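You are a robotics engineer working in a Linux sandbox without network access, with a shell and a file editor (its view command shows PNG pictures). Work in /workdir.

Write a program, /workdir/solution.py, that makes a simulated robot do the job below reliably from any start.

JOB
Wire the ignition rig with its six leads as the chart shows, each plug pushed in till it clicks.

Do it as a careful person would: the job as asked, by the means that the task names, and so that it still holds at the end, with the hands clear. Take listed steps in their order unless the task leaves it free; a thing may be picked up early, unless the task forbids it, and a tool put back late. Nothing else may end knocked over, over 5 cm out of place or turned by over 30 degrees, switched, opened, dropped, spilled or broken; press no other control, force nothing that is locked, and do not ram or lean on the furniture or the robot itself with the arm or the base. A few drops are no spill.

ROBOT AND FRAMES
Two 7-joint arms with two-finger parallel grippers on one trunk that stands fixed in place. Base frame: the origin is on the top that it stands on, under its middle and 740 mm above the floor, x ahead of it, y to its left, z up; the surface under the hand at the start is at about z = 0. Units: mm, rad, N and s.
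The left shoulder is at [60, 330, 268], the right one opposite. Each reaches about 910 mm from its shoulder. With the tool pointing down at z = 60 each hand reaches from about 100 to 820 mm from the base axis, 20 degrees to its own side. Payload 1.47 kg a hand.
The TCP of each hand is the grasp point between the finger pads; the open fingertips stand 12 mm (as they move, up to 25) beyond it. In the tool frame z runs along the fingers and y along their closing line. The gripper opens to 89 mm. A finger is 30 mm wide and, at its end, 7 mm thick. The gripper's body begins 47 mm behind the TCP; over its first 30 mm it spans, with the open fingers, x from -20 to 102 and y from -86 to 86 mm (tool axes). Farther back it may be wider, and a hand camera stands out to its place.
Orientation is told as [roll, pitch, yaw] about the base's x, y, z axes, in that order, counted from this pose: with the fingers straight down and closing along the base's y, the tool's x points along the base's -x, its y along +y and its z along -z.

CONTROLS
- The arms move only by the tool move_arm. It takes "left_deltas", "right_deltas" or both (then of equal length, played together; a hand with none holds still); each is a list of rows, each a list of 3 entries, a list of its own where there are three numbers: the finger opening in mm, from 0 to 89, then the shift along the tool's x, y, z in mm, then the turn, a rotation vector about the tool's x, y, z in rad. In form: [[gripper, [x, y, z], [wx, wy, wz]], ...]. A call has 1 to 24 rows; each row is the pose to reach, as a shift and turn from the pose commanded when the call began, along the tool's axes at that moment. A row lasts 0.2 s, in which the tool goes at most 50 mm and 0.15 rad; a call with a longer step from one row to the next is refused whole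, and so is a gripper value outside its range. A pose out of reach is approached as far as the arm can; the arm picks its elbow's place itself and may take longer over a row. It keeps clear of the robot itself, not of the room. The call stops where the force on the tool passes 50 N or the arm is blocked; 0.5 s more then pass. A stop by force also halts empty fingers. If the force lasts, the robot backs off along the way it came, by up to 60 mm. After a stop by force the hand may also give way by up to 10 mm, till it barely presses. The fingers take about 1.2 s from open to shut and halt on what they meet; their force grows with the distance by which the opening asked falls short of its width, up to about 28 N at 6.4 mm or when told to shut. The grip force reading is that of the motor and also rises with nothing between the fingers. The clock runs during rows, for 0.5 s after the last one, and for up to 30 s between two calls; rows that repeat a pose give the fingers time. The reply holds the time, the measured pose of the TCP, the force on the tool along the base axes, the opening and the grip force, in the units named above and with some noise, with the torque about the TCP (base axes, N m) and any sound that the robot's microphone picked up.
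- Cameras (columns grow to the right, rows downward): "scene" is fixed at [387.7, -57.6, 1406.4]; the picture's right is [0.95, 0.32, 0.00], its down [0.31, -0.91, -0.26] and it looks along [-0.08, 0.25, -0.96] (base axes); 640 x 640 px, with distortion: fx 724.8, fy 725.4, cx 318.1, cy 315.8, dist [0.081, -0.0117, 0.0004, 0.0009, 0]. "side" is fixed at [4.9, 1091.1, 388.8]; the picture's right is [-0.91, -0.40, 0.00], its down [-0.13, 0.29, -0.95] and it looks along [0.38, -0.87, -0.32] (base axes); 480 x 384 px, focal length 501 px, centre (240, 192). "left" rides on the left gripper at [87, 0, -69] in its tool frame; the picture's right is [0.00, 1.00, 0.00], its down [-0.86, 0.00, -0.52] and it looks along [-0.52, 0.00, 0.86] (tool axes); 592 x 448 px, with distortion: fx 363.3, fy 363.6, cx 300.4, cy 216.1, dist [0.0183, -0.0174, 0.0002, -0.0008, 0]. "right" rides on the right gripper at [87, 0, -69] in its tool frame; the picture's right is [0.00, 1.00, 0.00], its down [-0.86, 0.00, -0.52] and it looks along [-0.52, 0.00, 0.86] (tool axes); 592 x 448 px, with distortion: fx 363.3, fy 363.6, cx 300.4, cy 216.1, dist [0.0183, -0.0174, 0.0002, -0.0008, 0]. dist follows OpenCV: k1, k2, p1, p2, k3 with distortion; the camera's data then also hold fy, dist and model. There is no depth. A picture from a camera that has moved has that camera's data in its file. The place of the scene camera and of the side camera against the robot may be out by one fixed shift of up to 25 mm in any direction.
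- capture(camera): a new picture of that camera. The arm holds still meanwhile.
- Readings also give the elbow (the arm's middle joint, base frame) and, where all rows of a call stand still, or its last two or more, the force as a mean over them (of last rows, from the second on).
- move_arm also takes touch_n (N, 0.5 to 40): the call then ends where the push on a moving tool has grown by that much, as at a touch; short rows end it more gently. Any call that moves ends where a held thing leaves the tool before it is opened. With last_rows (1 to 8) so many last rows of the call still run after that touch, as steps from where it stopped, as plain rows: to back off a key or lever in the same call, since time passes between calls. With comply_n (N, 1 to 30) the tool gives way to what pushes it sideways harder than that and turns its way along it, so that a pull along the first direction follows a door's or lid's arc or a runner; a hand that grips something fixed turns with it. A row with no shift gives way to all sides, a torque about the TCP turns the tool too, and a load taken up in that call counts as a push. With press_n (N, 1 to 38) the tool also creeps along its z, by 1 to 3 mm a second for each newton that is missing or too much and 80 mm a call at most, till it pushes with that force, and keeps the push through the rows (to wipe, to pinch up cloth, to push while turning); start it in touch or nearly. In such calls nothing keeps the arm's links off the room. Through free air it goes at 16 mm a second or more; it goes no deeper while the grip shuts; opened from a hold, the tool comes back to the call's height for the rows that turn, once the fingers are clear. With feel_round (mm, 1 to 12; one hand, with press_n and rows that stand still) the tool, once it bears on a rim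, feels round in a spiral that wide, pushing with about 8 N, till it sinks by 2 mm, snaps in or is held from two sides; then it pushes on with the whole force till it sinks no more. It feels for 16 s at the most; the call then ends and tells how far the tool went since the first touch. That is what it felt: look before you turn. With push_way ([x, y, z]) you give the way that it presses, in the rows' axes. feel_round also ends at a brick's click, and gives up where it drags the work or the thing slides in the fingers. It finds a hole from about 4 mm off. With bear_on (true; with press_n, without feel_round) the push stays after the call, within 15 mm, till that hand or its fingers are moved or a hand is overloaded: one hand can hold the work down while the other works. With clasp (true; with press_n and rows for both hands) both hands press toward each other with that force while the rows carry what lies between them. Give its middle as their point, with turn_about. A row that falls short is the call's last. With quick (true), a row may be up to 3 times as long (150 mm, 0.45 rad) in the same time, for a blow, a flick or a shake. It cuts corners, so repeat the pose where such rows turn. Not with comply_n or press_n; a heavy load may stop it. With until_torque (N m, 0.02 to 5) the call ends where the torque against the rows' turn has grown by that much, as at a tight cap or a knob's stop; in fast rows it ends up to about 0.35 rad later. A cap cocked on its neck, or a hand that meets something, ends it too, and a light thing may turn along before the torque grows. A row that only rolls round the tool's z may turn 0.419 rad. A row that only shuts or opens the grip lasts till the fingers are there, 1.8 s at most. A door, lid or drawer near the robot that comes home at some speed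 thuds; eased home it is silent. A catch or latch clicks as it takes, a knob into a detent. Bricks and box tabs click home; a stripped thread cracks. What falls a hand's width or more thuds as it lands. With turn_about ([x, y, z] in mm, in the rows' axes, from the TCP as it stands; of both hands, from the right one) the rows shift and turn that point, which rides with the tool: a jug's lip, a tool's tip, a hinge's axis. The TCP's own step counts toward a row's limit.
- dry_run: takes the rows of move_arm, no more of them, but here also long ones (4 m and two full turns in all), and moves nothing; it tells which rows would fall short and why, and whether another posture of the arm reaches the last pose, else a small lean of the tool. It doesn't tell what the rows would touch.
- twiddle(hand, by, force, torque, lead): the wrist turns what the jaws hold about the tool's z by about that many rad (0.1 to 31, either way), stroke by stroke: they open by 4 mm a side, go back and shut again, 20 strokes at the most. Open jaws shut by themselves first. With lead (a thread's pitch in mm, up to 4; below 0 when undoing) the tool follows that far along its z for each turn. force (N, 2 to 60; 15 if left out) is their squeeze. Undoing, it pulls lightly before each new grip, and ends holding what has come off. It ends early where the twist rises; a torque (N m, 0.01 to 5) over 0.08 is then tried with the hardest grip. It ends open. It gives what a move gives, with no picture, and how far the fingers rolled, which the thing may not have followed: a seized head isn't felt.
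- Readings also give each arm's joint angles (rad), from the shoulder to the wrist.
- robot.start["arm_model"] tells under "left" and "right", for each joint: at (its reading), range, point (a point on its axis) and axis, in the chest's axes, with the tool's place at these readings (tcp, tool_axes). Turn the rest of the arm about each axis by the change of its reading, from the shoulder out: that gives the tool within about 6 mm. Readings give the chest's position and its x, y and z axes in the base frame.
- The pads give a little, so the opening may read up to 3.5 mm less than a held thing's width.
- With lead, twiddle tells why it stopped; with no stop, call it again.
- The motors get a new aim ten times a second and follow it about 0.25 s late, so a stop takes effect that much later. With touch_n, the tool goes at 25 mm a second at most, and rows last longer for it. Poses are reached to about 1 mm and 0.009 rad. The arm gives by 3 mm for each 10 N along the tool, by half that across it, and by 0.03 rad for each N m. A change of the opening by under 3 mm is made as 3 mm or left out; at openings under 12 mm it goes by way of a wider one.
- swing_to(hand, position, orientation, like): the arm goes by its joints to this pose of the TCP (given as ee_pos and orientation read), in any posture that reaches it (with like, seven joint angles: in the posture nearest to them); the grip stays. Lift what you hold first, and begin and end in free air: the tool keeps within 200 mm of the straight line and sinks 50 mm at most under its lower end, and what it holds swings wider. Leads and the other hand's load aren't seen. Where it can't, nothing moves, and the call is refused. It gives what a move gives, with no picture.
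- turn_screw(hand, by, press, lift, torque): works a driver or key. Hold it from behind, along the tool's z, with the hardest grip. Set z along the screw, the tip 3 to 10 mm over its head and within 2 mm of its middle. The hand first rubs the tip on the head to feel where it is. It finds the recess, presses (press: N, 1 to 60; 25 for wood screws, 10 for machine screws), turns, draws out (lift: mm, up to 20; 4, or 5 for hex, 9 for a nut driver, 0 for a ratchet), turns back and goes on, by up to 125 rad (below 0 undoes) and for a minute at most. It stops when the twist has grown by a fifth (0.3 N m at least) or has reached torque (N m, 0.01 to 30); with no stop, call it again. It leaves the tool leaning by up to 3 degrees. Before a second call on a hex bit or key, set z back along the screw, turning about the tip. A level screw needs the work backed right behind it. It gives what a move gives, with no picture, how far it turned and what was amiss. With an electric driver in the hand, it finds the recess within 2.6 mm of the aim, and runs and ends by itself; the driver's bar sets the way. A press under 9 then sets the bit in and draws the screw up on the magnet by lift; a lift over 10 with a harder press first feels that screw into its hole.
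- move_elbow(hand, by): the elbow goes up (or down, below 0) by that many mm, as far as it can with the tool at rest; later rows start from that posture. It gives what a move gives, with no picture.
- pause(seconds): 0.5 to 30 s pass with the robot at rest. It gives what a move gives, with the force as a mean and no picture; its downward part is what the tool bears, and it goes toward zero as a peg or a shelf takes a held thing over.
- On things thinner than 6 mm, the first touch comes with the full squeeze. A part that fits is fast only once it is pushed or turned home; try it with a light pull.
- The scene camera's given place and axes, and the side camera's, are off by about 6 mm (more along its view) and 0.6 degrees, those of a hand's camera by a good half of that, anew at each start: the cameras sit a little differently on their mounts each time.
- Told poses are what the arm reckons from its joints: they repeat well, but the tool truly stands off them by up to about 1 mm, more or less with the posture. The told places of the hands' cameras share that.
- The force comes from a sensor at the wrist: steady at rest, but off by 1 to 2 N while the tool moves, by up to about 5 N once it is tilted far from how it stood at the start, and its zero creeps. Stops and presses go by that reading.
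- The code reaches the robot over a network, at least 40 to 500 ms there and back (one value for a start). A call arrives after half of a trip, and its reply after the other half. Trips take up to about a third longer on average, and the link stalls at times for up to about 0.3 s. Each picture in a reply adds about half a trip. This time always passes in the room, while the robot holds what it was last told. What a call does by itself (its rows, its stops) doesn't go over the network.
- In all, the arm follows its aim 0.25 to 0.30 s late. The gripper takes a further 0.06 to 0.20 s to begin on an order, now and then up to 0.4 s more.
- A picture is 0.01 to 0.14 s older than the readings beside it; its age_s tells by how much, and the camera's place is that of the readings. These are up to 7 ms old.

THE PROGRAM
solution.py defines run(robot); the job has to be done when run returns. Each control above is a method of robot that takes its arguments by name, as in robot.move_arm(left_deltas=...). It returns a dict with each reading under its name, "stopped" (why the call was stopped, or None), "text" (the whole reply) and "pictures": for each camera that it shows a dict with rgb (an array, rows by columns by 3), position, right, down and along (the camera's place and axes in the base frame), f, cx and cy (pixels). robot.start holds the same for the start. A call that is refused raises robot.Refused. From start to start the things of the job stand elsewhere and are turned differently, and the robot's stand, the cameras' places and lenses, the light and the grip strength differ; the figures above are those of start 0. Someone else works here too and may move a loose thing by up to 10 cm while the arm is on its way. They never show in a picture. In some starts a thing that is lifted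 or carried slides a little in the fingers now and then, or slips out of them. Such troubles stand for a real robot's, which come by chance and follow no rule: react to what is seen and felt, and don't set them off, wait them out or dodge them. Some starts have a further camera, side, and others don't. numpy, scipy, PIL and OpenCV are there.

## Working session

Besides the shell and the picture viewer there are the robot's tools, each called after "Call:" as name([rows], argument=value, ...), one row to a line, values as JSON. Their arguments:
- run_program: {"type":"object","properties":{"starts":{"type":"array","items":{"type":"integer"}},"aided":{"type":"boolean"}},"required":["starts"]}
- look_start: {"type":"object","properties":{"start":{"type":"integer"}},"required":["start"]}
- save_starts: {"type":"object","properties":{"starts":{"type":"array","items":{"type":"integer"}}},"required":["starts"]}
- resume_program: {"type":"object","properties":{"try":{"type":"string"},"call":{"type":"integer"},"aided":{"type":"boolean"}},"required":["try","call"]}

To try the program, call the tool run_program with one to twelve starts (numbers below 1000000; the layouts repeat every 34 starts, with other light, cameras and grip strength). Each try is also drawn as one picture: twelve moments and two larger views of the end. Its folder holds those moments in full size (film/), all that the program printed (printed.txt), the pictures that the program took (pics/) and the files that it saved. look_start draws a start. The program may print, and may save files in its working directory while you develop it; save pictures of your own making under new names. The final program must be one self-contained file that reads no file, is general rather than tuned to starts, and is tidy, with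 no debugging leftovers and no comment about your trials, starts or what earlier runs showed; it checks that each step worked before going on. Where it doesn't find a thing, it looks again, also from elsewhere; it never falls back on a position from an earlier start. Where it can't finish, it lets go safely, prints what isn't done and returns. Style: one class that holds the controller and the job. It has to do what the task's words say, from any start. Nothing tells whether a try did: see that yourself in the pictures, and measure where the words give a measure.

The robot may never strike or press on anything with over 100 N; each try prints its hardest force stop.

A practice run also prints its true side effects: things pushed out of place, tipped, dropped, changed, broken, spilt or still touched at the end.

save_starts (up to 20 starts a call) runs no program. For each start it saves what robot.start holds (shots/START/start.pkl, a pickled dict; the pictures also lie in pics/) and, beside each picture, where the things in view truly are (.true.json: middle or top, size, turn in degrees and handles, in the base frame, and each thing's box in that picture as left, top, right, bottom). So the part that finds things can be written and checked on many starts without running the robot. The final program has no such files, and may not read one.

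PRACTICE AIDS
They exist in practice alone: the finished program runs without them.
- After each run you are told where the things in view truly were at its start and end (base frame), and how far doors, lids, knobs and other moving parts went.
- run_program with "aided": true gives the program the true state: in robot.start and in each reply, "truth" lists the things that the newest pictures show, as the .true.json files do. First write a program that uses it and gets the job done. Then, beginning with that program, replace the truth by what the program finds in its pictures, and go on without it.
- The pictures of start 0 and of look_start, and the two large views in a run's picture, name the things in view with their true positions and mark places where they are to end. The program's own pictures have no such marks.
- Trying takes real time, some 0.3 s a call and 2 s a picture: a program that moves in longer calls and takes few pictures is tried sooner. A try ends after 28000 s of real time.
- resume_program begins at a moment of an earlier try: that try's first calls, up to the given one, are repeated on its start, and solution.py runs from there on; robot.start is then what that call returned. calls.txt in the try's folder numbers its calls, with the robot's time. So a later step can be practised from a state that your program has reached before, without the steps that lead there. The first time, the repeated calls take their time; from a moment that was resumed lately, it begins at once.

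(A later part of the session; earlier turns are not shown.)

```bash
cd /workdir; cat src/p2a_rig.py src/p2b_chart.py
```

```text
    # ------------------------------------------------------------- the rig

    @staticmethod
    def rig_picture(x, y):
        """How the rig looks from above, at these places in its frame."""
        def box(cx, cy, hx, hy):
            return (abs(x - cx) < hx) & (abs(y - cy) < hy)

        image = np.zeros(x.shape + (3,), np.float32) + (55, 130, 95)
        image[box(0, 0, 114, 204)] = (190, 155, 80)
        image[box(-64, 0, 25, 86) | box(-62, 150, 38, 32) | box(-62, -150, 38, 32)] = (55, 57, 60)
        image[box(LABEL_X, 0, 6, 80)] = (140, 140, 140)
        image[box(-78, 156, 15, 25)] = (205, 170, 35)
        image[box(*SOCKETS["battery"], 13, 13)] = (195, 50, 55)
        image[box(*SOCKETS["switch"], 13, 13)] = (45, 85, 195)
        for name in "ABCD":
            cx, cy = SOCKETS[name]
            image[np.hypot(x - CYLINDER_X, y - cy) < 28] = (45, 45, 45)
            image[box(CYLINDER_X, cy, 12, 12)] = (180, 180, 180)
            image[box(cx, cy, 13, 13)] = (235, 235, 230)
        return image

    def search_rig(self, view, step=6.0):
        """The rig's likeliest pose in one picture, with the match's score."""
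        def channels(rgb):
            r, g, b = np.moveaxis(rgb, -1, 0)
            return np.float32(np.dstack([(r + g + b) / 4, r - g, (r + g) / 2 - b]))

        points = self.lattice([420, 0, MOUTH_Z - 5], [1, 0, 0], [0, 1, 0], 600, 840, step)
        ground = self.sample(cv2.GaussianBlur(view.rgb, (0, 0), 1.5), self.project(view, points), np.nan)
        seen = ~np.isnan(ground[..., 0])
        if seen.sum() < 500:
            return 0.0, None
        ground[~seen] = np.median(ground[seen], axis=0)
        ground = channels(ground)
        best = (0.0, None)
        for yaw in np.radians(np.arange(-90, 91, 5)):
            reach = abs(self.turn(UP * yaw)) @ [120, 210, 0]
            local = self.lattice([0, 0, 0], [1, 0, 0], [0, 1, 0], reach[0], reach[1], step) @ self.turn(UP * yaw)
            pattern = cv2.GaussianBlur(channels(self.rig_picture(local[..., 0], local[..., 1])), (0, 0), 0.8)
            score, cell = self.peak(cv2.matchTemplate(ground, pattern, cv2.TM_CCOEFF_NORMED))
            if score > best[0]:
                best = (score, np.array([420 + cell[0] * step, cell[1] * step, 0.0, yaw]))
        return best

    @staticmethod
    def rig_marks():
        """The rig's small marks: place, half size of the pattern, and its brightness at (x, y)."""
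        def disc(radius):
            return lambda x, y: np.clip((np.hypot(x, y) - radius) * 2, -1, 1)

        def ring(radius):
            return lambda x, y: np.exp(-((np.hypot(x, y) - radius) / 0.7) ** 2)

        def label(hx, hy):
            return lambda x, y: np.where((abs(x) < hx - 2) & (abs(y) < hy - 2), 0.3,
                                         np.clip(np.minimum(hx - abs(x), hy - abs(y)) * 2, -1, 1))

        marks = {}
        for name, (x, y) in SOCKETS.items():
            if name in "ABCD":
                marks[name] = ((x, y, MOUTH_Z), 5.5, disc(2.4))
                marks["cylinder " + name] = ((CYLINDER_X, y, CYLINDER_Z), 18, label(12, 12))
            else:
                marks[name] = ((x, y, MOUTH_Z), 5.5, ring(2.7 if name.isdigit() else 3.6))
                if abs(y) < 100:
                    marks["label " + name] = ((LABEL_X, y, MOUTH_Z), 11, label(6.5, 9.3))
        for sx, sy in itertools.product((-1, 1), repeat=2):
            marks[f"screw {sx} {sy}"] = ((sx * SCREW[0], sy * SCREW[1], SCREW[2]), 6, disc(4))
        return marks

    def find_mark(self, view, mark, reach, least=0.6):
        """Where a mark of the rig is in the picture, or None."""
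        place, half, brightness = mark
        step = max(0.35, reach / 25)
        local = self.lattice([0, 0, 0], [1, 0, 0], [0, 1, 0], half, half, step)
        pattern = cv2.GaussianBlur(np.float32(brightness(local[..., 0], local[..., 1])), (0, 0), 0.5 / step)
        points = self.from_rig(self.lattice(place, [1, 0, 0], [0, 1, 0], half + reach, half + reach, step))
        patch = self.sample(view.rgb[..., 1], self.project(view, points), np.nan)
        if np.isnan(patch).any():
            return None
        score, cell = self.peak(cv2.matchTemplate(np.float32(patch), pattern, cv2.TM_CCOEFF_NORMED))
        if score < least:
            return None
        return self.project(view, self.from_rig(np.array(place) + [cell[0] * step, cell[1] * step, 0]))

    def fit_rig(self, views):
        """Fits the rig's pose and the mounts of the hands' cameras to the marks in these views.

        Returns the number of marks that agree with the fit."""
        marks = self.rig_marks()
        names = [name for name in HANDS if any(view.name == name for view in views)]
        agreeing = 0
        for reach in (22, 5, 2):
            sightings = []
            for view in views:
                found = [(mark[0], self.find_mark(view, mark, reach)) for name, mark in marks.items()
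                         if reach < 10 or name.startswith("cylinder")]
                found = [(place, pixel) for place, pixel in found if pixel is not None]
                if found:
                    sightings.append((view, *map(np.array, zip(*found))))
            if not sightings:
                return 0

            def misses(x):
                mounts = dict(zip(names, x[4:].reshape(-1, 6)))
                errors = [(self.project(view, self.from_rig(places, x[:4]), mounts[view.name]) - pixels).ravel()
                          for view, places, pixels in sightings]
                priors = [mount / [6, 6, 6, 0.012, 0.012, 0.012] for mount in mounts.values()]
                return np.concatenate(errors + priors + [[x[2] / 1.5]])

            guess = np.concatenate([self.rig] + [self.mount[name] for name in names])
            fit = least_squares(misses, guess, loss="soft_l1", f_scale=max(0.5, reach / 8), x_scale="jac")
            self.rig = fit.x[:4]
            self.mount.update(zip(names, fit.x[4:].reshape(-1, 6)))
            errors = np.linalg.norm(fit.fun[:-1 - 6 * len(names)].reshape(-1, 2), axis=1)
            agreeing = int((errors < 1.5).sum())
        return agreeing

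    # ----------------------------------------------------------- the chart

    def chart_frame(self, chart):
        """The middle of the sheet's foot and its right, up and front, from (X, Y, yaw, lean)."""
        x, y, yaw, lean = chart
        back = self.heading(self.rig[3] + yaw)
        right, up = np.cross(back, UP), np.cos(lean) * UP + np.sin(lean) * back
        return self.from_rig([x, y, 8.0]), np.array([right, up, np.cross(right, up)])

    def on_chart(self, chart, places):
        foot, frame = self.chart_frame(chart)
        return foot + np.asarray(places, float) @ frame[:2]

    @staticmethod
    def chart_picture(a, b):
        """The brightness of the chart's printed parts, without its wires."""
        image = np.full(a.shape, 200, np.float32)
        image[(abs(abs(a) - 163) < 32) & (abs(b - 71.5) < 29.5)] = 170
        image[(abs(a) < 105.5) & (abs(b - 71.5) < 29.5)] = 45
        for place in np.arange(-85, 86, 34):
            image[np.hypot(a - place, b - 86.5) < 4.7] = 220
            image[(abs(a - place) < 6) & (abs(b - 59) < 11)] = 150
        for place in CHART_POSTS.values():
            image[np.hypot(a - place, b - 236.5) < 25.5] = 140
            image[(abs(a - place) < 8) & (abs(b - 236.5) < 16)] = 70
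        return image

    def chart_sample(self, view, chart, places):
        """The picture's brightness at these places on the sheet; nan where it doesn't show them."""
        pixels = self.project(view, self.on_chart(chart, places))
        grey = self.sample(view.rgb[..., 1], pixels, np.nan)
        return np.where(self.sample(self.colour_maps(view, "orange").known, pixels) > 0.5, grey, np.nan)

    def find_chart(self, views):
        """The chart's pose (X, Y, yaw, lean) in the rig's frame, and how well it matches."""
        places = self.lattice([0, 150], [0, 1], [1, 0], 120, 201, 1.5)
        printed = cv2.GaussianBlur(self.chart_picture(places[..., 0], places[..., 1]), (0, 0), 1)
        wide = self.lattice([0, 150], [0, 1], [1, 0], 150, 330, 3)
        best = (0.0, None)
        for x, yaw in itertools.product(range(120, 221, 20), np.radians(np.arange(-20, 21, 5))):
            chart = np.array([x, 0, yaw, np.pi / 6])
            grey = np.float32(self.chart_sample(views[0], chart, wide))
            if np.isnan(grey).mean() < 0.7:
                grey[np.isnan(grey)] = np.nanmean(grey)
                score, cell = self.peak(cv2.matchTemplate(grey, printed[::2, ::2], cv2.TM_CCOEFF_NORMED))
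                if score > best[0]:
                    best = (score, chart + 3 * cell[1] * np.array([np.sin(yaw), -np.cos(yaw), 0, 0]))
        if best[1] is None:
            return 0.0, None

        def misses(chart, blur):
            errors = []
            for view in views:
                grey = np.float32(self.chart_sample(view, chart, places))
                seen = ~np.isnan(grey)
                error = np.zeros(grey.shape, np.float32)
                if seen.mean() > 0.2:
                    error[seen] = grey[seen] * printed[seen].mean() / grey[seen].mean() - printed[seen]
                errors.append(cv2.GaussianBlur(error, (0, 0), blur)[::2, ::2].ravel())
            return np.concatenate(errors)

        chart = best[1]
        for blur in (8, 3, 1):
            for _ in range(5):
                steps = np.diag([1, 1, 0.005, 0.005]) * blur / 2
                slopes = np.stack([misses(chart + step, blur) - misses(chart - step, blur) for step in steps], 1) / 2
                chart = chart - np.linalg.lstsq(slopes, misses(chart, blur), rcond=None)[0] @ steps
        grey = self.chart_sample(views[0], chart, places)
        seen = ~np.isnan(grey)
        return (np.corrcoef(grey[seen], printed[seen])[0, 1] if seen.mean() > 0.5 else 0.0), chart

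    def read_chart(self, views, chart):
        """Which post each numbered socket is joined to, or None if the lines aren't plain."""
        def drawn(view, number, post):
            ends = np.array([[CHART_STRIP[number], 113], [CHART_POSTS[post], 173]])
            normal = self.unit((ends[1] - ends[0])[::-1] * [1, -1])
            places = np.linspace(*ends, 40)[:, None] + np.arange(-8, 8.1, 0.5)[:, None] * normal
            grey = self.chart_sample(view, chart, places)
            grey = grey[~np.isnan(grey).any(1)]
            if len(grey) < 25:
                return 0.0
            profile = np.median(grey / np.median(grey, axis=1, keepdims=True), axis=0)
            return (profile[6:-6] - np.maximum(profile[:-12], profile[12:])).max()

        lines = {(number, post): max(drawn(view, number, post) for view in views)
                 for number in CHART_STRIP for post in CHART_POSTS}
        wires = sorted(lines, key=lines.get, reverse=True)
        plain = lines[wires[3]] > 0.05 and lines[wires[4]] < 0.5 * lines[wires[3]]
        plan = dict(wires[:4])
        return plan if plain and len(set(plan.values())) == 4 else None
```

```bash
cd /workdir; cat src/p3_plugs.py src/p4_cords.py
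```

```text
    # ----------------------------------------------------------- the plugs

    def colour_maps(self, view, colour):
        """Where the picture has this colour, how strongly, and where nothing can be told."""
        if colour in view.maps:
            return view.maps[colour]
        r, g, b = np.moveaxis(cv2.GaussianBlur(view.rgb, (0, 0), 0.7), -1, 0)
        hue = (g - b) / np.maximum(r - b, 1)
        if colour == "blue":
            mask = (b - r > 0.42 * b + 6) & (b - g > 0.22 * b + 4)
            strength = view.rgb[..., 2] - 0.5 * view.rgb[..., 0] - 0.5 * view.rgb[..., 1]
        else:
            mask = (r - g > 0.3 * r + 4) & ((hue > 0.18) & (hue < 0.56) if colour == "orange" else abs(hue) < 0.18)
            strength = view.rgb[..., 0] - view.rgb[..., 1]
        known = np.ones(mask.shape, np.uint8)
        if view.name in HANDS:
            known[self.finger_zone(view) & (np.maximum(g, b) < 95) & (abs(r - g) < 14) & (abs(b - g) < 14)] = 0
        if colour != "orange":
            x, y = SOCKETS["battery" if colour == "red" else "switch"]
            corners = list(itertools.product((x - 14.5, x + 14.5), (y - 14.5, y + 14.5), (26, MOUTH_Z + 0.5)))
            cv2.fillConvexPoly(known, cv2.convexHull(np.int32(self.project(view, self.from_rig(corners)).round())), 0)
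        solid = cv2.morphologyEx(np.uint8(mask), cv2.MORPH_CLOSE, np.ones((3, 3), np.uint8))
        view.maps[colour] = Item(mask=np.float32(mask), strength=strength, known=np.float32(known),
                                 depth=cv2.distanceTransform(solid, cv2.DIST_L2, 5))
        return view.maps[colour]

    @staticmethod
    def finger_zone(view):
        zone = np.zeros(view.rgb.shape[:2], bool)
        zone[int(view.centre[1] + 0.11 * view.focal[1]):] = True
        return zone

    def across(self, axis):
        """Two unit vectors square to an axis; the first is level."""
        side = np.cross(UP, axis)
        side = self.unit(side if np.linalg.norm(side) > 0.02 else np.cross([1, 0, 0], axis))
        return side, np.cross(axis, side)

    @staticmethod
    def plug_parts(faceted):
        """The corners of a plug's body and of its boot, as (along, side, up)."""
        def ring(along, radius, count):
            angle = (np.arange(count) + 0.5) * 2 * np.pi / count
            return np.c_[np.full(count, along), radius * np.cos(angle), radius * np.sin(angle)]

        radius, count = (PLUG_RADIUS / np.cos(np.pi / 8), 8) if faceted else (6.9, 16)
        return (np.r_[ring(0, radius, count), ring(-BODY_LENGTH, radius, count)],
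                np.r_[ring(-BODY_LENGTH, 4.0, 16), ring(-BOOT_END, 2.75, 16)])

    def outline_edges(self, view, colour, front, frame, faceted, reach):
        """Pairs points of a plug's outline with the colour edges near them in the picture.

        Returns the points in the plug's frame, their normals, the edges' pixels and the
        number of points that were looked for."""
        maps = self.colour_maps(view, colour)
        points, normals, hulls = [], [], []
        for corners in self.plug_parts(faceted):
            pixels = self.project(view, front + corners @ frame)
            order = cv2.convexHull(np.float32(pixels), returnPoints=False).ravel()
            for i, j in zip(order, np.roll(order, -1)):
                step = pixels[j] - pixels[i]
                normal = self.unit([step[1], -step[0]])
                normal *= np.sign(normal @ (pixels[i] - pixels.mean(0)))
                count = int(round(np.linalg.norm(step) / 2))
                for t in (np.arange(count) + 0.5) / max(count, 1):
                    point = corners[i] + t * (corners[j] - corners[i])
                    if not hulls or cv2.pointPolygonTest(hulls[0], tuple(pixels[i] + t * step), True) < -2:
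                        points.append(point)
                        normals.append(normal)
            hulls.append(np.float32(pixels[order]))
        if not points:
            return np.zeros((0, 3)), np.zeros((0, 2)), np.zeros((0, 2)), 0
        points, normals = np.array(points), np.array(normals)
        pixels = self.project(view, front + points @ frame)
        offsets = np.arange(-reach - 2, reach + 2.01, 0.5)
        lines = pixels[:, None] + offsets[:, None] * normals[:, None]
        strength, mask = self.sample(maps.strength, lines), self.sample(maps.mask, lines)
        drop = (strength[:, 2:-6] - strength[:, 6:-2]) * (mask[:, :-8] > 0.5) * (mask[:, 8:] < 0.5)
        best = np.argmax(drop, axis=1)
        window = np.take_along_axis(strength, best[:, None] + np.arange(9), axis=1)
        slope = np.maximum(-np.diff(window, axis=1), 0) ** 2
        offset = offsets[best] + (slope @ (np.arange(8) + 0.5)) * 0.5 / np.maximum(slope.sum(1), 1e-6)
        visible = self.sample(maps.known, pixels - 1.5 * normals) > 0.5
        good = (drop.max(1) > 10) & visible
        return points[good], normals[good], (pixels + offset[:, None] * normals)[good], int(visible.sum())

    def fit_plug(self, views, colour, front, axis, side=None, trust=(8.0, 0.5), bounds=None):
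        """Fits a plug's outline to the pictures, from a guess that is good to about trust (mm, rad).

        With side (the normal of a flat that is known) the eight flats are modelled, else a cylinder.
        bounds(front, axis) gives further misses to keep small."""
        first = self.across(axis)[0] if side is None else self.unit(side - (side @ axis) * axis)
        guess = np.array([axis, first, np.cross(axis, first)])
        middle = front - axis * BODY_LENGTH / 2
        weights = np.r_[np.full(3, 1 / trust[0]), np.full(2, 1 / trust[1]), 3.0]

        def pose(x):
            frame = guess @ self.turn(x[3:5] @ guess[1:]).T
            return middle + x[:3] + frame[0] * BODY_LENGTH / 2, frame

        def misses(x):
            place, frame = pose(x)
            errors = [((self.project(view, place + points @ frame) - pixels) * normals).sum(1) + x[5]
                      for view, (points, normals, pixels, _) in zip(views, edges)]
            return np.concatenate(errors + [x * weights, bounds(place, frame[0]) if bounds else []])

        x = np.zeros(6)
        for reach in (5, 3, 1.5):
            edges = [self.outline_edges(view, colour, *pose(x), side is not None, reach) for view in views]
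            counts = np.cumsum([len(edge[0]) for edge in edges])
            for _ in range(4):
                errors = misses(x)
                slopes = np.stack([(misses(x + step) - errors) / 1e-3 for step in np.eye(6) * 1e-3], 1)
                weight = np.where(np.arange(len(errors)) < counts[-1], 1 / (1 + (errors / (0.35 * reach)) ** 2), 1)
                x = x - np.linalg.solve(slopes.T @ (slopes * weight[:, None]), slopes.T @ (errors * weight))
        hits = [part.sum() for part in np.split(abs(misses(x)) < 1.0, counts)]
        shares = sorted((hit / edge[3] for hit, edge in zip(hits, edges) if edge[3] >= 15), reverse=True)
        place, frame = pose(x)
        return Item(colour=colour, front=place, axis=frame[0], views=len(shares),
                    support=float(np.mean(shares[:max(2, len(shares) - 1)])) if shares else 0.0)

    def settled(self, views, plug):
        """The plug fitted again as lying on the table, if it is about that low."""
        def lowest(front, axis):
            return min(front[2] - BODY_LENGTH * max(axis[2], 0) - PLUG_RADIUS * np.hypot(*axis[:2]),
                       front[2] + PIN_LENGTH[plug.colour] * axis[2] - 1.3)

        if lowest(plug.front, plug.axis) > 4:
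            return plug
        flat = abs(plug.axis[2]) < 0.09
        return self.fit_plug(views, plug.colour, plug.front, plug.axis, self.across(plug.axis)[0] if flat else None,
                             bounds=lambda front, axis: [30 * lowest(front, axis), 1000 * flat * axis[2]])

    def plug_guesses(self, views, colour, seed):
        """The likeliest (front, axis) of a plug that has this point inside its body."""
        axes = np.array([np.cos(pitch) * self.heading(angle) - np.sin(pitch) * UP
                         for pitch in np.radians([-50, -25, 0, 20, 40, 60, 75, 88])
                         for angle in np.linspace(0, 2 * np.pi, max(1, int(26 * np.cos(pitch))), endpoint=False)])
        shifts = np.arange(5.0, 24, 3)
        fronts = (seed + shifts[:, None, None] * axes).reshape(-1, 3)
        axes = np.tile(axes, (len(shifts), 1))
        along, radius = np.array([-2.5, -7, -14, -21, -26, -33]), np.array([2.5, 5.5, 5.5, 5.5, 3.5, 2.7])
        score = np.zeros(len(axes))
        for view in views:
            maps, sight = self.colour_maps(view, colour), seed - self.placed(view)[0]
            scale = view.focal[0] / np.linalg.norm(sight)
            pixels = self.project(view, fronts[:, None] + along[:, None] * axes[:, None])
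            inside = np.minimum(self.sample(maps.depth, pixels) / (radius * scale), 1).mean(1)
            side = self.unit(np.cross(axes, sight))
            ahead = np.cross(self.unit(sight), side)
            bulge = 7 * abs(axes @ self.unit(sight))[:, None]
            rim = [fronts + s * axes + sign * 9.5 * side for s in (-4, -14, -24) for sign in (-1, 1)]
            rim += [fronts + (bulge + 3) * ahead + sign * 3 * side for sign in (-1, 0, 1)]
            rim += [fronts - BODY_LENGTH * axes - (bulge + 4) * ahead + sign * 6 * side for sign in (-1, 1)]
            outside = self.sample(maps.mask * maps.known, self.project(view, np.stack(rim, 1))).mean(1)
            score += inside - outside
        lowest = np.minimum(fronts[:, 2], fronts[:, 2] - BODY_LENGTH * axes[:, 2])
        score -= 0.1 * np.maximum(4 - lowest, 0)
        guesses = []
        for i in np.argsort(-score)[:200]:
            if len(guesses) < 3 and score[i] > score.max() - 0.5 and all(axes[i] @ axis < 0.8 for _, axis in guesses):
                guesses.append((fronts[i], axes[i]))
        return guesses

    def plug_seeds(self, views, colour):
        """Points that lie well inside this colour in two pictures or more, the best first."""
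        heights = np.r_[6.5:170:3.0]
        points = []
        for view in views:
            maps, eye = self.colour_maps(view, colour), self.placed(view)[0]
            depth = maps.depth * maps.known
            ridge = (depth >= cv2.dilate(depth, np.ones((3, 3))) - 0.5) & (depth > 2.8 * view.focal[0] / eye[2])
            pixels = np.argwhere(ridge)[:, ::-1]
            if len(pixels):
                pixels = pixels[np.unique(pixels // 4, axis=0, return_index=True)[1]]
                rays = self.rays(view, pixels)
                rays = rays[rays[:, 2] < -0.3]
                points.append((eye + rays[:, None] * ((heights - eye[2]) / rays[:, 2:])[..., None]).reshape(-1, 3))
        if not points:
            return np.zeros((0, 3))
        points = np.concatenate(points)
        points = points[(abs(self.to_rig(points)[:, :2]) < (560, 640)).all(1)]
        votes, score = np.zeros(len(points)), -points[:, 2] / 600
        for view in views:
            maps, pixels = self.colour_maps(view, colour), self.project(view, points)
            size = self.sample(maps.depth, pixels) * np.linalg.norm(points - self.placed(view)[0], axis=1) / view.focal[0]
            known = self.sample(maps.known, pixels) > 0.5
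            votes += known & (size > 3)
            score += np.where(known, np.minimum(size / 6.5, 1) - 0.4, 0)
        keep = (votes >= 2) & (score > 0.25)
        return points[keep][np.argsort(-score[keep])]

    def find_plugs(self, views, colour):
        """All plugs of this colour that two or more of the pictures show."""
        seeds, fits = self.plug_seeds(views, colour), []
        for _ in range(16):
            if not len(seeds):
                break
            tries = [self.fit_plug(views, colour, *guess) for guess in self.plug_guesses(views, colour, seeds[0])]
            tries = [fit for fit in tries if fit.views >= 2 and fit.support > 0.5 and self.middle(fit)[2] > 2]
            spent = np.linalg.norm(seeds - seeds[0], axis=1) < 8
            if tries:
                fits.append(max(tries, key=lambda fit: fit.support))
                if fits[-1].support > 0.75:
                    spent |= sum(self.covers(view, fits[-1], seeds).astype(int) for view in views) >= 2
            seeds = seeds[~spent]
        plugs = []
        for fit in sorted(fits, key=lambda fit: -fit.support):
            body = fit.front - np.linspace(4, 24, 6)[:, None] * fit.axis
            own = 0
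            for view in views:
                shown = self.sample(self.colour_maps(view, colour).mask, self.project(view, body)) > 0.5
                for plug in plugs:
                    shown &= ~self.covers(view, plug, body)
                own += shown.mean() > 0.6
            if own >= 2:
                plugs.append(fit)
        return [self.settled(views, plug) for plug in plugs]

    def covers(self, view, plug, points):
        """Which of the points lie on the plug as this view sees them."""
        ends = self.project(view, [plug.front, plug.front - plug.axis * BOOT_END])
        span, offset = ends[1] - ends[0], self.project(view, points) - ends[0]
        miss = offset - np.clip(offset @ span / max(span @ span, 1e-6), 0, 1)[:, None] * span
        return np.linalg.norm(miss, axis=1) < 7 * view.focal[0] / np.linalg.norm(plug.front - self.placed(view)[0])

    @staticmethod
    def middle(plug):
        return plug.front - plug.axis * BODY_LENGTH / 2

    # ----------------------------------------------------------- the cords

    def cord_map(self, view, colour):
        """A picture in which the cord of a lead with plugs of this colour is bright."""
        if (colour, "cord") not in view.maps:
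            rgb = cv2.GaussianBlur(view.rgb, (0, 0), 0.8)
            r, g, b = np.moveaxis(rgb, -1, 0)
            level = cv2.GaussianBlur(rgb.mean(2), (0, 0), 12) + 25
            bright = {"orange": rgb.min(2), "red": r - np.maximum(g, b), "blue": 1.3 * (b - np.maximum(r, g))}[colour]
            view.maps[colour, "cord"] = bright, level
        return view.maps[colour, "cord"]

    def cord_evidence(self, views, colour, points, ways):
        """How clearly the pictures show a cord that runs these ways through these points, up to 1."""
        total, count = np.zeros(len(points)), np.zeros(len(points))
        for view in views:
            bright, level = self.cord_map(view, colour)
            pixels = self.project(view, points)
            width = 2.8 * view.focal[0] / np.linalg.norm(points - self.placed(view)[0], axis=1) + 1.2
            side = self.unit((self.project(view, points + ways) - pixels)[:, ::-1] * [1, -1]) * width[:, None]
            middle = self.sample(bright, pixels)
            ridge = middle - np.maximum(self.sample(bright, pixels + side), self.sample(bright, pixels - side))
            known = self.sample(self.colour_maps(view, "orange").known, pixels) > 0.5
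            total += known * (middle > 0) * np.tanh(np.maximum(ridge, 0) / (0.4 * self.sample(level, pixels, 1.0)))
            count += known
        return total / np.maximum(count, 2)

    def trace_cord(self, views, plug, others, step=6.0, beam=250):
        """Follows a plug's cord through the pictures.

        Returns, for each of the other plugs that it may lead to, an item with the two ends,
        the cord's points and a score of up to 1; the likeliest comes first."""
        bends = np.array([(0, 0)] + [(bend * np.cos(angle), bend * np.sin(angle))
                                     for bend, count in ((0.1, 6), (0.22, 8), (0.4, 8))
                                     for angle in np.arange(count) * 2 * np.pi / count])
        jitter = np.array(list(itertools.product((-1.2, 0, 1.2), repeat=2))) @ self.across(plug.axis)
        paths = (plug.front - BOOT_END * plug.axis + jitter)[:, None]
        ways, curls, scores = np.tile(-plug.axis, (9, 1)), np.zeros((9, 3)), np.zeros(9)
        found = {}
        for length in np.arange(step, CORD_LENGTH + 25, step):
            side = self.unit(np.cross(ways, [0.01, 0.02, 1]))
            changes = bends @ np.stack([side, np.cross(ways, side)], 1)
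            turned = self.unit((ways + 0.6 * curls)[:, None] + changes).reshape(-1, 3)
            parents = np.repeat(np.arange(len(paths)), len(bends))
            points = paths[parents, -1] + step * turned
            totals = (scores[parents] + self.cord_evidence(views, plug.colour, points, turned)
                      - 6 * (changes ** 2).sum(2).ravel() - 0.4 * np.maximum(1 - points[:, 2], 0))
            order = np.argsort(-totals)[:10 * beam]
            cells = np.round(np.c_[points[order] / 2.5, turned[order] * 3]).astype(int)
            order = order[np.sort(np.unique(cells, axis=0, return_index=True)[1])[:beam]]
            paths = np.concatenate([paths[parents[order]], points[order, None]], 1)
            ways, curls, scores = turned[order], turned[order] - ways[parents[order]], totals[order]
            for index, other in enumerate(others if length > CORD_LENGTH - 40 else ()):
                gaps = np.linalg.norm(paths[:, -1] - other.front + BOOT_END * other.axis, axis=1)
                strain = 0.3 * gaps + 4 * (1 - ways @ other.axis) + 0.3 * max(abs(length - CORD_LENGTH) - 6, 0)
                ends = (scores - strain) * step / length - (gaps > 12)
                best = np.argmax(ends)
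                if ends[best] > (found[index].score if index in found else 0.0):
                    found[index] = Item(ends=(plug, other), points=paths[best], score=float(ends[best]))
        return sorted(found.values(), key=lambda cord: -cord.score)
```

```bash
cd /workdir; cat src/p5_arms.py src/p6_look.py
```

```text
    # ------------------------------------------------- the arms and the room

    def arm_model(self, hand):
        model, chest = self.robot.start["arm_model"][hand], np.array(self.robot.start["chest position"])
        low, high = np.array(model["range"], float).T
        return Item(at=np.array(model["at"]), low=low, high=high, points=np.array(model["point"]) + chest,
                    axes=self.unit(model["axis"]), tcp=np.array(model["tcp"]) + chest,
                    tool=Rotation.from_matrix(np.array(model["tool_axes"]).T).as_matrix())

    def joints(self, hand):
        return np.array(self.state[hand + "_joint angles"], float)

    def pose(self, hand):
        """The measured place and axes (as columns) of a hand's TCP."""
        turned = Rotation.from_euler("xyz", self.state[hand + "_orientation"]).as_matrix()
        return np.array(self.state[hand + "_ee_pos"], float), turned @ TOOL_AT_REST

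    def chain(self, hand, q):
        """The tool's pose and the joints' axes for one posture or an array of them."""
        model = self.models[hand]
        turn, shift = np.broadcast_to(np.eye(3), q.shape[:-1] + (3, 3)), 0.0
        points, axes = [], []
        for i in range(7):
            points.append(turn @ model.points[i] + shift)
            axes.append(turn @ model.axes[i])
            angle, cross = (q[..., i] - model.at[i])[..., None, None], np.cross(np.eye(3), model.axes[i])
            turn = turn @ (np.eye(3) + np.sin(angle) * cross + (1 - np.cos(angle)) * (cross @ cross))
            shift = points[-1] - turn @ model.points[i]
        return Item(tcp=turn @ model.tcp + shift, tool=turn @ model.tool,
                    points=np.stack(points, -2), axes=np.stack(axes, -2))

    def follow(self, hand, q, position, tool, steps):
        """Takes postures to these poses by the least motion; also tells which got there."""
        model = self.models[hand]
        for _ in range(steps):
            arm = self.chain(hand, q)
            miss = np.concatenate([(position - arm.tcp) / 300, np.cross(arm.tool, tool, axis=-2).sum(-1) / 2], -1)
            slopes = np.concatenate([np.cross(arm.axes, arm.tcp[..., None, :] - arm.points) / 300, arm.axes], -1)
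            step = slopes @ np.linalg.solve(slopes.swapaxes(-1, -2) @ slopes + 1e-3 * np.eye(6), miss[..., None])
            step = step[..., 0] / np.maximum(abs(step).max(-2) / 0.5, 1)
            q = np.clip(q + step, model.low, model.high)
        return q, (np.linalg.norm(miss, axis=-1) < 0.02) & ((arm.tool * tool).sum((-1, -2)) > 2)

    def joint_room(self, hand, q):
        """How far a posture is from the ends of its joints and from the stretched arm."""
        model = self.models[hand]
        return np.minimum(np.minimum(q - model.low, model.high - q).min(-1), q[..., 3] - 0.55)

    def balls(self, hand, q, opening):
        """The arm (nine balls from the shoulder on) and then the hand, as centres and radii."""
        arm = self.chain(hand, q)
        shoulder, elbow, wrist = (arm.points[..., i, :] for i in (1, 3, 5))
        links = [shoulder + share * (elbow - shoulder) for share in (0, 0.35, 0.68, 1)]
        links += [wrist - back * self.models[hand].axes[0, 2] * arm.axes[..., 4, :] for back in (290, 195, 100, 0)]
        links.append(arm.tcp - 235 * arm.tool[..., 2])
        own = HAND_BALLS[:, :3] + HAND_BALLS[:, 4:] * [0, opening / 2, 0]
        centres = np.concatenate([np.stack(links, -2), arm.tcp[..., None, :] + own @ arm.tool.swapaxes(-1, -2)], -2)
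        return centres, np.r_[85, 80, 75, 90, 70, 65, 65, 62, 55, HAND_BALLS[:, 3]]

    def room_gap(self, points):
        """How far points are from the back of the bench, the chart, the mast and the arms' columns."""
        chart, wider = (np.array([135, 0, 0, np.pi / 6]), 140) if self.chart is None else (self.chart, 3)
        foot, frame = self.chart_frame(chart)
        sheet = (points - foot) @ frame.T
        beyond = np.stack([abs(sheet[..., 0]) - CHART_SIZE[0] / 2 - wider, sheet[..., 2] - 3, points[..., 2] - 275], -1)
        gaps = [BACK_X - self.to_rig(points)[..., 0], self.box_gap(beyond, -np.inf, 0)]
        gaps += [self.rod_gap(points, *rod) for rod in MAST]
        gaps += [self.rod_gap(points, model.points[0] * [1, 1, 0], model.points[0], 58) for model in self.models.values()]
        return np.min(gaps, 0)

    def clearance(self, hand, q, opening, flying=False, other=None):
        """The least gap of an arm to the room, to itself and to the other arm.

        A flying hand also has to stay over the table, the rig and the cords; else the links alone."""
        centres, radii = self.balls(hand, q, opening)
        gaps = self.room_gap(centres[..., 2:, :]) - radii[2:]
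        gaps[..., 0] = np.maximum(gaps[..., 0], 30)
        low = slice(2, None if flying else 9)
        top = max([85] + [cord.points[:, 2].max() for cord in self.cords]) if flying else 80
        corner = np.array([*BOARD, top]) + (40 * flying, 40 * flying, 0)
        below = np.minimum(self.box_gap(self.to_rig(centres[..., low, :]), -corner, corner),
                           centres[..., low, 2] - 50 * flying) - radii[low]
        own = np.linalg.norm(centres[..., 7:, None, :] - centres[..., None, :3, :], axis=-1) - radii[7:, None] - radii[:3]
        fellow = HANDS[hand == "left"]
        places, sizes = self.balls(fellow, self.joints(fellow) if other is None else other, WIDE_OPEN)
        apart = (centres ** 2).sum(-1)[..., None] + (places ** 2).sum(-1) - 2 * centres @ places.T
        apart = np.sqrt(np.maximum(apart, 0)) - radii[:, None] - sizes
        return np.min([gaps.min(-1), below.min(-1), own.min((-1, -2)) + 10, apart.min((-1, -2)) - 10], 0)

    def postures(self, hand, positions, tools):
        """Postures that reach these poses with the elbow up, and the index of the pose for each."""
        offset = positions - 200 * tools[..., 2] - self.models[hand].points[0]
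        seeds = np.array([(-0.8 * swivel, -0.1, swivel, 2.0, roll, bend, spin)
                          for swivel, roll, bend in ((0, 0, 1.3), (-0.6, -0.9, 1.2), (0.6, 0.9, 1.2),
                                                     (0.6, -0.9, 1.2), (-0.6, 0.9, 1.2))
                          for spin in (-2.0, 0.0, 2.0)])
        q = np.tile(seeds, (len(positions), 1, 1))
        q[..., 0] += self.models[hand].axes[0, 2] * np.arctan2(offset[:, 1], offset[:, 0])[:, None]
        index = np.repeat(np.arange(len(positions)), len(seeds))
        q, reached = self.follow(hand, q.reshape(-1, 7), positions[index], tools[index], 18)
        good = reached & (self.joint_room(hand, q) > 0.08) & (abs(q[:, 2]) < 1.6)
        q, index = q[good], index[good]
        kept = np.unique(np.c_[index, np.round(q[:, 2::2] / 0.7)], axis=0, return_index=True)[1]
        return q[kept], index[kept]

    def rehearse(self, hand, q, positions, tools, opening, flying=False, other=None):
        """Plays paths (an array of them, pose after pose) on the model.

        Returns each one's last posture, its least joint room and its least clearance."""
        room, postures = np.full(q.shape[:-1], np.inf), []
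        for i in range(positions.shape[-2]):
            last, (q, reached) = q, self.follow(hand, q, positions[..., i, :], tools[..., i, :, :], 3)
            smooth = reached & (abs(q - last).max(-1) < 0.7)
            room = np.minimum(room, np.where(smooth, self.joint_room(hand, q), -1))
            postures.append(q)
        gap, alive = np.full(room.shape, -1.0), room > 0
        gap[alive] = self.clearance(hand, np.stack(postures, -2)[alive], opening, flying, other).min(-1)
        return q, room, gap

    # -------------------------------------------------------------- moving

    def line(self, start, end, step=30.0, angle=0.11):
        """The poses of a straight move, without its start."""
        spin = Rotation.from_matrix(end[1] @ start[1].T).as_rotvec()
        count = int(np.ceil(max(np.linalg.norm(end[0] - start[0]) / step, np.linalg.norm(spin) / angle, 1)))
        return [(start[0] + (end[0] - start[0]) * t, self.turn(spin * t) @ start[1])
                for t in np.arange(1, count + 1) / count]

    def play(self, hand, poses, opening=None, **options):
        """Moves a hand through poses that are a row apart; returns why it stopped, or None."""
        if opening is not None:
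            self.opening[hand] = opening
        for first in range(0, len(poses), 24):
            position, tool = self.aim[hand]
            rows = [[float(self.opening[hand]), ((place - position) @ tool).tolist(),
                     Rotation.from_matrix(tool.T @ axes).as_rotvec().tolist()] for place, axes in poses[first:first + 24]]
            self.state = self.robot.move_arm(**{hand + "_deltas": rows}, **options)
            self.aim[hand] = poses[first + len(rows) - 1]
            self.heard = self.state.get("heard", "")
            reset = "commanded pose" in self.state["text"]
            if self.state["stopped"] or reset: self.note("   stop:", [l for l in self.state["text"].split("\n") if not l.startswith(("left", "right_", "right j", "chest", "time"))])  #DBG
            if self.state["stopped"] or reset:
                self.aim[hand] = self.pose(hand)
                return self.state["stopped"] or "fell short"
        return None

    def move(self, hand, *ends, step=30.0, **options):
        """Moves a hand straight to one pose after another."""
        poses = [self.aim[hand]]
        for end in ends:
            poses += self.line(poses[-1], end, step)
        return self.play(hand, poses[1:], **options)

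    def shift(self, hand, by, **options):
        return self.move(hand, (self.aim[hand][0] + by, self.aim[hand][1]), **options)

    def grip(self, hand, opening):
        self.play(hand, [self.aim[hand]], opening)
        return self.state[hand + "_gripper_width"]

    def swing_gaps(self, hand, first, second):
        """The least clearance of swings from some postures to others, but for their very ends."""
        first, second = np.broadcast_arrays(first, second)
        shares = np.linspace(0, 1, 19)[:, None]
        q = first[..., None, :] + shares * (second - first)[..., None, :]
        tcp = self.chain(hand, q).tcp
        strays = np.linalg.norm(tcp - tcp[..., :1, :] - shares * (tcp[..., -1:, :] - tcp[..., :1, :]), axis=-1).max(-1)
        sinks = tcp[..., [0, -1], 2].min(-1) - tcp[..., 2].min(-1)
        gaps = self.clearance(hand, q, self.opening[hand], flying=True)
        allowed = np.minimum(gaps[..., :1] - 3 + 200 * shares[:, 0], gaps[..., -1:] - 3 + 200 * shares[::-1, 0])
        return np.where((strays < 180) & (sinks < 40), (gaps - np.minimum(allowed, 30)).min(-1), -np.inf)

    def route(self, hand, goal):
        """Postures to swing through to reach this one, with the arm clear all the way, or None."""
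        start = self.joints(hand)
        if self.swing_gaps(hand, start, goal) >= 0:
            return [goal]
        random = np.random.default_rng(0)
        vias = start + np.clip(random.uniform(-0.25, 1.25, (240, 1)) + random.normal(0, 0.12, (240, 7)), 0, 1) * (goal - start)
        folded = FOLDED + random.normal(0, 0.25, (240, 7)) + vias * [1, 0, 0, 0, 0, 0, 1]
        vias += random.uniform(0, 1, (240, 1)) * (folded - vias)
        vias = vias[(self.joint_room(hand, vias) > 0.1) & (self.clearance(hand, vias, self.opening[hand], True) > 30)]
        nodes = np.r_[[start], vias, [goal]]
        lengths = np.linalg.norm(nodes[:, None] - nodes, axis=-1) + 1
        checked = np.zeros(len(nodes), bool)
        cost, before = np.r_[0, np.full(len(nodes) - 1, np.inf)], np.zeros(len(nodes), int)
        arrives = self.swing_gaps(hand, nodes, goal) >= 0
        for _ in range(30):
            rank = np.where(checked, np.inf, cost + lengths[:, -1] + 2 * ~arrives)
            here = np.argmin(rank)
            if not np.isfinite(rank[here]):
                break
            if arrives[here]:
                path = [goal]
                while here:
                    path, here = [nodes[here]] + path, before[here]
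                return path
            checked[here] = True
            better = np.flatnonzero(cost[here] + lengths[here] < cost)
            better = better[self.swing_gaps(hand, nodes[here], nodes[better]) >= 0]
            cost[better], before[better] = cost[here] + lengths[here, better], here
        return None

    def swing(self, hand, q, pose=None):
        arm = self.chain(hand, q)
        position, tool = (arm.tcp, arm.tool) if pose is None else pose
        try:
            self.state = self.robot.swing_to(
                hand=hand, position=position.tolist(), like=q.tolist(),
                orientation=Rotation.from_matrix(tool @ TOOL_AT_REST).as_euler("xyz").tolist())
        except self.robot.Refused as refusal:
            self.note("   swing refused:", refusal)  #DBG
            return False
        self.note("   swing", hand, q.round(2), "off", (self.joints(hand) - q).round(2), self.state["stopped"] or "")  #DBG
        self.aim[hand] = self.pose(hand) if self.state["stopped"] else (position, tool)
        return not self.state["stopped"]

    def glide(self, hand, pose, like=None):
        """Takes the empty hand straight to a pose, if that is clear and ends near the posture like."""
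        poses = self.line(self.aim[hand], pose, 40)
        positions, tools = map(np.array, zip(*poses))
        start = self.joints(hand)[None]
        q, room, gap = self.rehearse(hand, start, positions[None], tools[None], self.opening[hand], flying=True)
        least = self.clearance(hand, np.r_[start, q], self.opening[hand], True).min() - 3
        if room[0] < 0.05 or gap[0] < min(least, 20) or (like is not None and abs(q[0] - like).max() > 0.25):
            return False
        return self.play(hand, poses) is None

    def travel(self, hand, q, pose=None):
        """Takes the empty hand to a posture (and exactly to its pose, if given)."""
        if pose is not None and self.glide(hand, pose, q):
            return True
        for _ in range(6):
            path = self.route(hand, q)
            if path is None or not self.swing(hand, path[0], pose if len(path) == 1 else None):
                if path is None: self.note("   no route", hand, self.joints(hand), q.round(2))  #DBG
                return False
            if len(path) == 1:
                return True
        return False

    def parking(self, hand):
        """The folded posture that keeps an arm farthest from the work."""
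        q = np.tile(PARKED, (25, 1))
        q[:, 0] = np.linspace(-1.9, 1.9, 25)
        centres, radii = self.balls(hand, q, WIDE_OPEN)
        work = self.from_rig([(x, y, 400) for x in (-150, 0) for y in range(-400, 401, 100)])
        away = -(1 / np.linalg.norm(centres[:, 3:11, None] - work, axis=-1) ** 4).sum((1, 2))
        gaps = (self.room_gap(centres[:, 3:]) - radii[3:]).min(-1)
        first = np.argmin(abs(q[:, 0] - self.joints(hand)[0]) + 10 * (gaps < 30))
        open_way = [gaps[min(i, first):max(i, first) + 1].min() >= 30 for i in range(len(q))]
        return q[np.argmax(np.where(open_way, away, -np.inf))]

    def park(self, hand):
        goal = np.r_[self.parked[hand][:6], np.clip(self.joints(hand)[6], -1.5, 1.5)]
        return abs(self.joints(hand) - goal)[:6].max() < 0.3 or self.travel(hand, goal)

    # ------------------------------------------------------------- looking

    def capture(self, camera):
        self.shots = getattr(self, "shots", 0) + 1  #DBG
        return self.make_view(camera, self.robot.capture(camera=camera)["pictures"][camera])

    def use(self, hand):
        """Makes this the working hand, with the other one out of its way."""
        if not self.park(HANDS[hand == "left"]):
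            return False
        self.active = hand
        return True

    def look_plans(self, target, toward, distance):
        """Ways to take three pictures of a place from about this direction, the easiest first."""
        first, second = self.across(toward)
        offsets = np.array([(0, 0)] + [(r * np.cos(a), r * np.sin(a)) for r in (110, 220) for a in np.arange(6) * np.pi / 3])
        offsets, rolls = np.repeat(offsets, 8, 0), np.tile(np.arange(8) * np.pi / 4, len(offsets))
        corners = rolls[:, None] + np.arange(3) * 2 * np.pi / 3
        spread = offsets[:, None] + 75 * self.heading(corners)[..., :2]
        eyes = target + distance * toward + spread @ [first, second]
        down = (self.heading(rolls)[:, :2] @ [first, second])[:, None]
        along = self.unit(self.unit(target - eyes) + 0.1 * down)
        right = self.unit(np.cross(down, along))
        tools = np.stack([right, np.cross(along, right), along], -1) @ CAMERA_AXES
        positions = eyes - tools @ CAMERA_IN_TOOL
        plans = []
        for hand in HANDS:
            q, index = self.postures(hand, positions[:, 0], tools[:, 0])
            other = self.parked[HANDS[hand == "left"]]
            _, room, gap = self.rehearse(hand, q, positions[index], tools[index], WIDE_OPEN, True, other)
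            cost = (np.linalg.norm(offsets[index], axis=1) / 110 + 0.3 * np.linalg.norm(q - self.joints(hand), axis=1)
                    + 1.5 * (hand != self.active) + 3 * np.maximum(0.4 - room, 0) + np.maximum(50 - gap, 0) / 25)
            plans += [Item(hand=hand, q=q[i], poses=list(zip(positions[index[i]], tools[index[i]])), cost=cost[i])
                      for i in np.flatnonzero((room > 0.08) & (gap > 15))]
        return sorted(plans, key=lambda plan: plan.cost)

    def look(self, target, toward=UP, distance=350.0, hands=HANDS):
        """Pictures of a place from one of the hands; none if it can't be seen."""
        plans = self.look_plans(np.asarray(target, float), self.unit(toward), distance)
        for plan in [plan for plan in plans if plan.hand in hands][:12:3]:
            hand = plan.hand
            self.note("look", hand, self.to_rig(target).round(), "cost %.1f" % plan.cost)  #DBG
            if not self.use(hand) or not self.travel(hand, plan.q, plan.poses[0]):
                continue
            if self.opening[hand] != WIDE_OPEN:
                self.grip(hand, WIDE_OPEN)
            views = [self.capture(hand)]
            for pose in plan.poses[1:]:
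                if self.glide(hand, pose):
                    views.append(self.capture(hand))
            if len(views) > 1:
                return views
        return []

    def calibrate(self, hands):
        """Looks at the rig, to know where it stands as this hand's camera sees it."""
        for place in ((0, 0, 40), (-30, 90, 40), (-30, -90, 40)):
            views = self.look(self.from_rig(place), distance=310, hands=hands)
            if not views:
                continue
            before = self.rig, dict(self.mount)
            if not self.rig_views:
                self.rig = max((self.search_rig(view) for view in views), key=lambda found: found[0])[1]
            agreeing = self.fit_rig(self.rig_views + views)
            self.note("rig", self.rig, agreeing, self.mount)  #DBG
            if agreeing > 12 * len(self.rig_views + views):
                self.rig_views += views
                return True
            self.rig, self.mount = before
        return False

    def calibrated(self, hand):
        return any(view.name == hand for view in self.rig_views)

    def in_sight(self, views, point):
        """Whether two of the pictures or more would show a thing at this point."""
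        around = point + 18 * np.r_[np.eye(3)[:2], -np.eye(3)[:2]]
        return sum(self.sample(self.colour_maps(view, "orange").known, self.project(view, around)).min() > 0.5
                   for view in views) >= 2

    def survey(self, target, toward=UP):
        """Looks at a place and brings what is known of the plugs and cords there up to date."""
        views = self.look(target, toward, max([350] + [cord.points[:, 2].max() + 190 for cord in self.cords]))
        if views and not self.calibrated(views[0].name) and not self.calibrate([views[0].name]):
            return []
        if views:
            self.take_stock(views)
        return views

    def take_stock(self, views):
        found = [plug for colour in PIN_LENGTH for plug in self.find_plugs(views, colour)]
        found = [plug for plug in found
                 if all(np.linalg.norm(self.middle(plug) - self.middle(other)) > 9 for other in self.seated.values())]
        self.loose = found + [old for old in self.loose if not self.in_sight(views, self.middle(old))
                              and all(np.linalg.norm(self.middle(old) - self.middle(new)) > 12 for new in found)]
        known = self.loose + list(self.seated.values())
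        cords = []
        for plug in list(self.seated.values()) + found:
            settled = any(cord.score > 0.8 and self.holds(cord.ends, plug) for cord in cords)
            if self.in_sight(views, self.middle(plug)) and not settled:
                others = [other for other in known if other is not plug and other.colour == plug.colour]
                cords += [cord for cord in self.trace_cord(views, plug, others) if cord.score > 0.3]
        cords.sort(key=lambda cord: -cord.score)
        cords += [cord for cord in self.cords if all(self.holds(known, end) for end in cord.ends)]
        self.cords = []
        for cord in cords:
            if not any(self.holds(other.ends, end) for other in self.cords for end in cord.ends):
                self.cords.append(cord)
        for plug in found: self.note("   plug", plug.colour, self.to_rig(plug.front).round(1), "az %.0f pitch %.0f" % (np.degrees(np.arctan2(plug.axis[1], plug.axis[0]) - self.rig[3]), np.degrees(np.arcsin(-plug.axis[2]))), "support %.2f" % plug.support)  #DBG
        for cord in self.cords: self.note("   cord", [self.to_rig(end.front).round() for end in cord.ends], "score %.2f top %.0f" % (cord.score, cord.points[:, 2].max()))  #DBG
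        import pickle; pickle.dump((self.rig, self.mount, self.chart, self.loose, self.seated, self.cords, {h: self.joints(h) for h in HANDS}), open("stock_%03d.pkl" % self.shots, "wb"))  #DBG

    @staticmethod
    def holds(things, thing):
        return any(thing is other for other in things)
```

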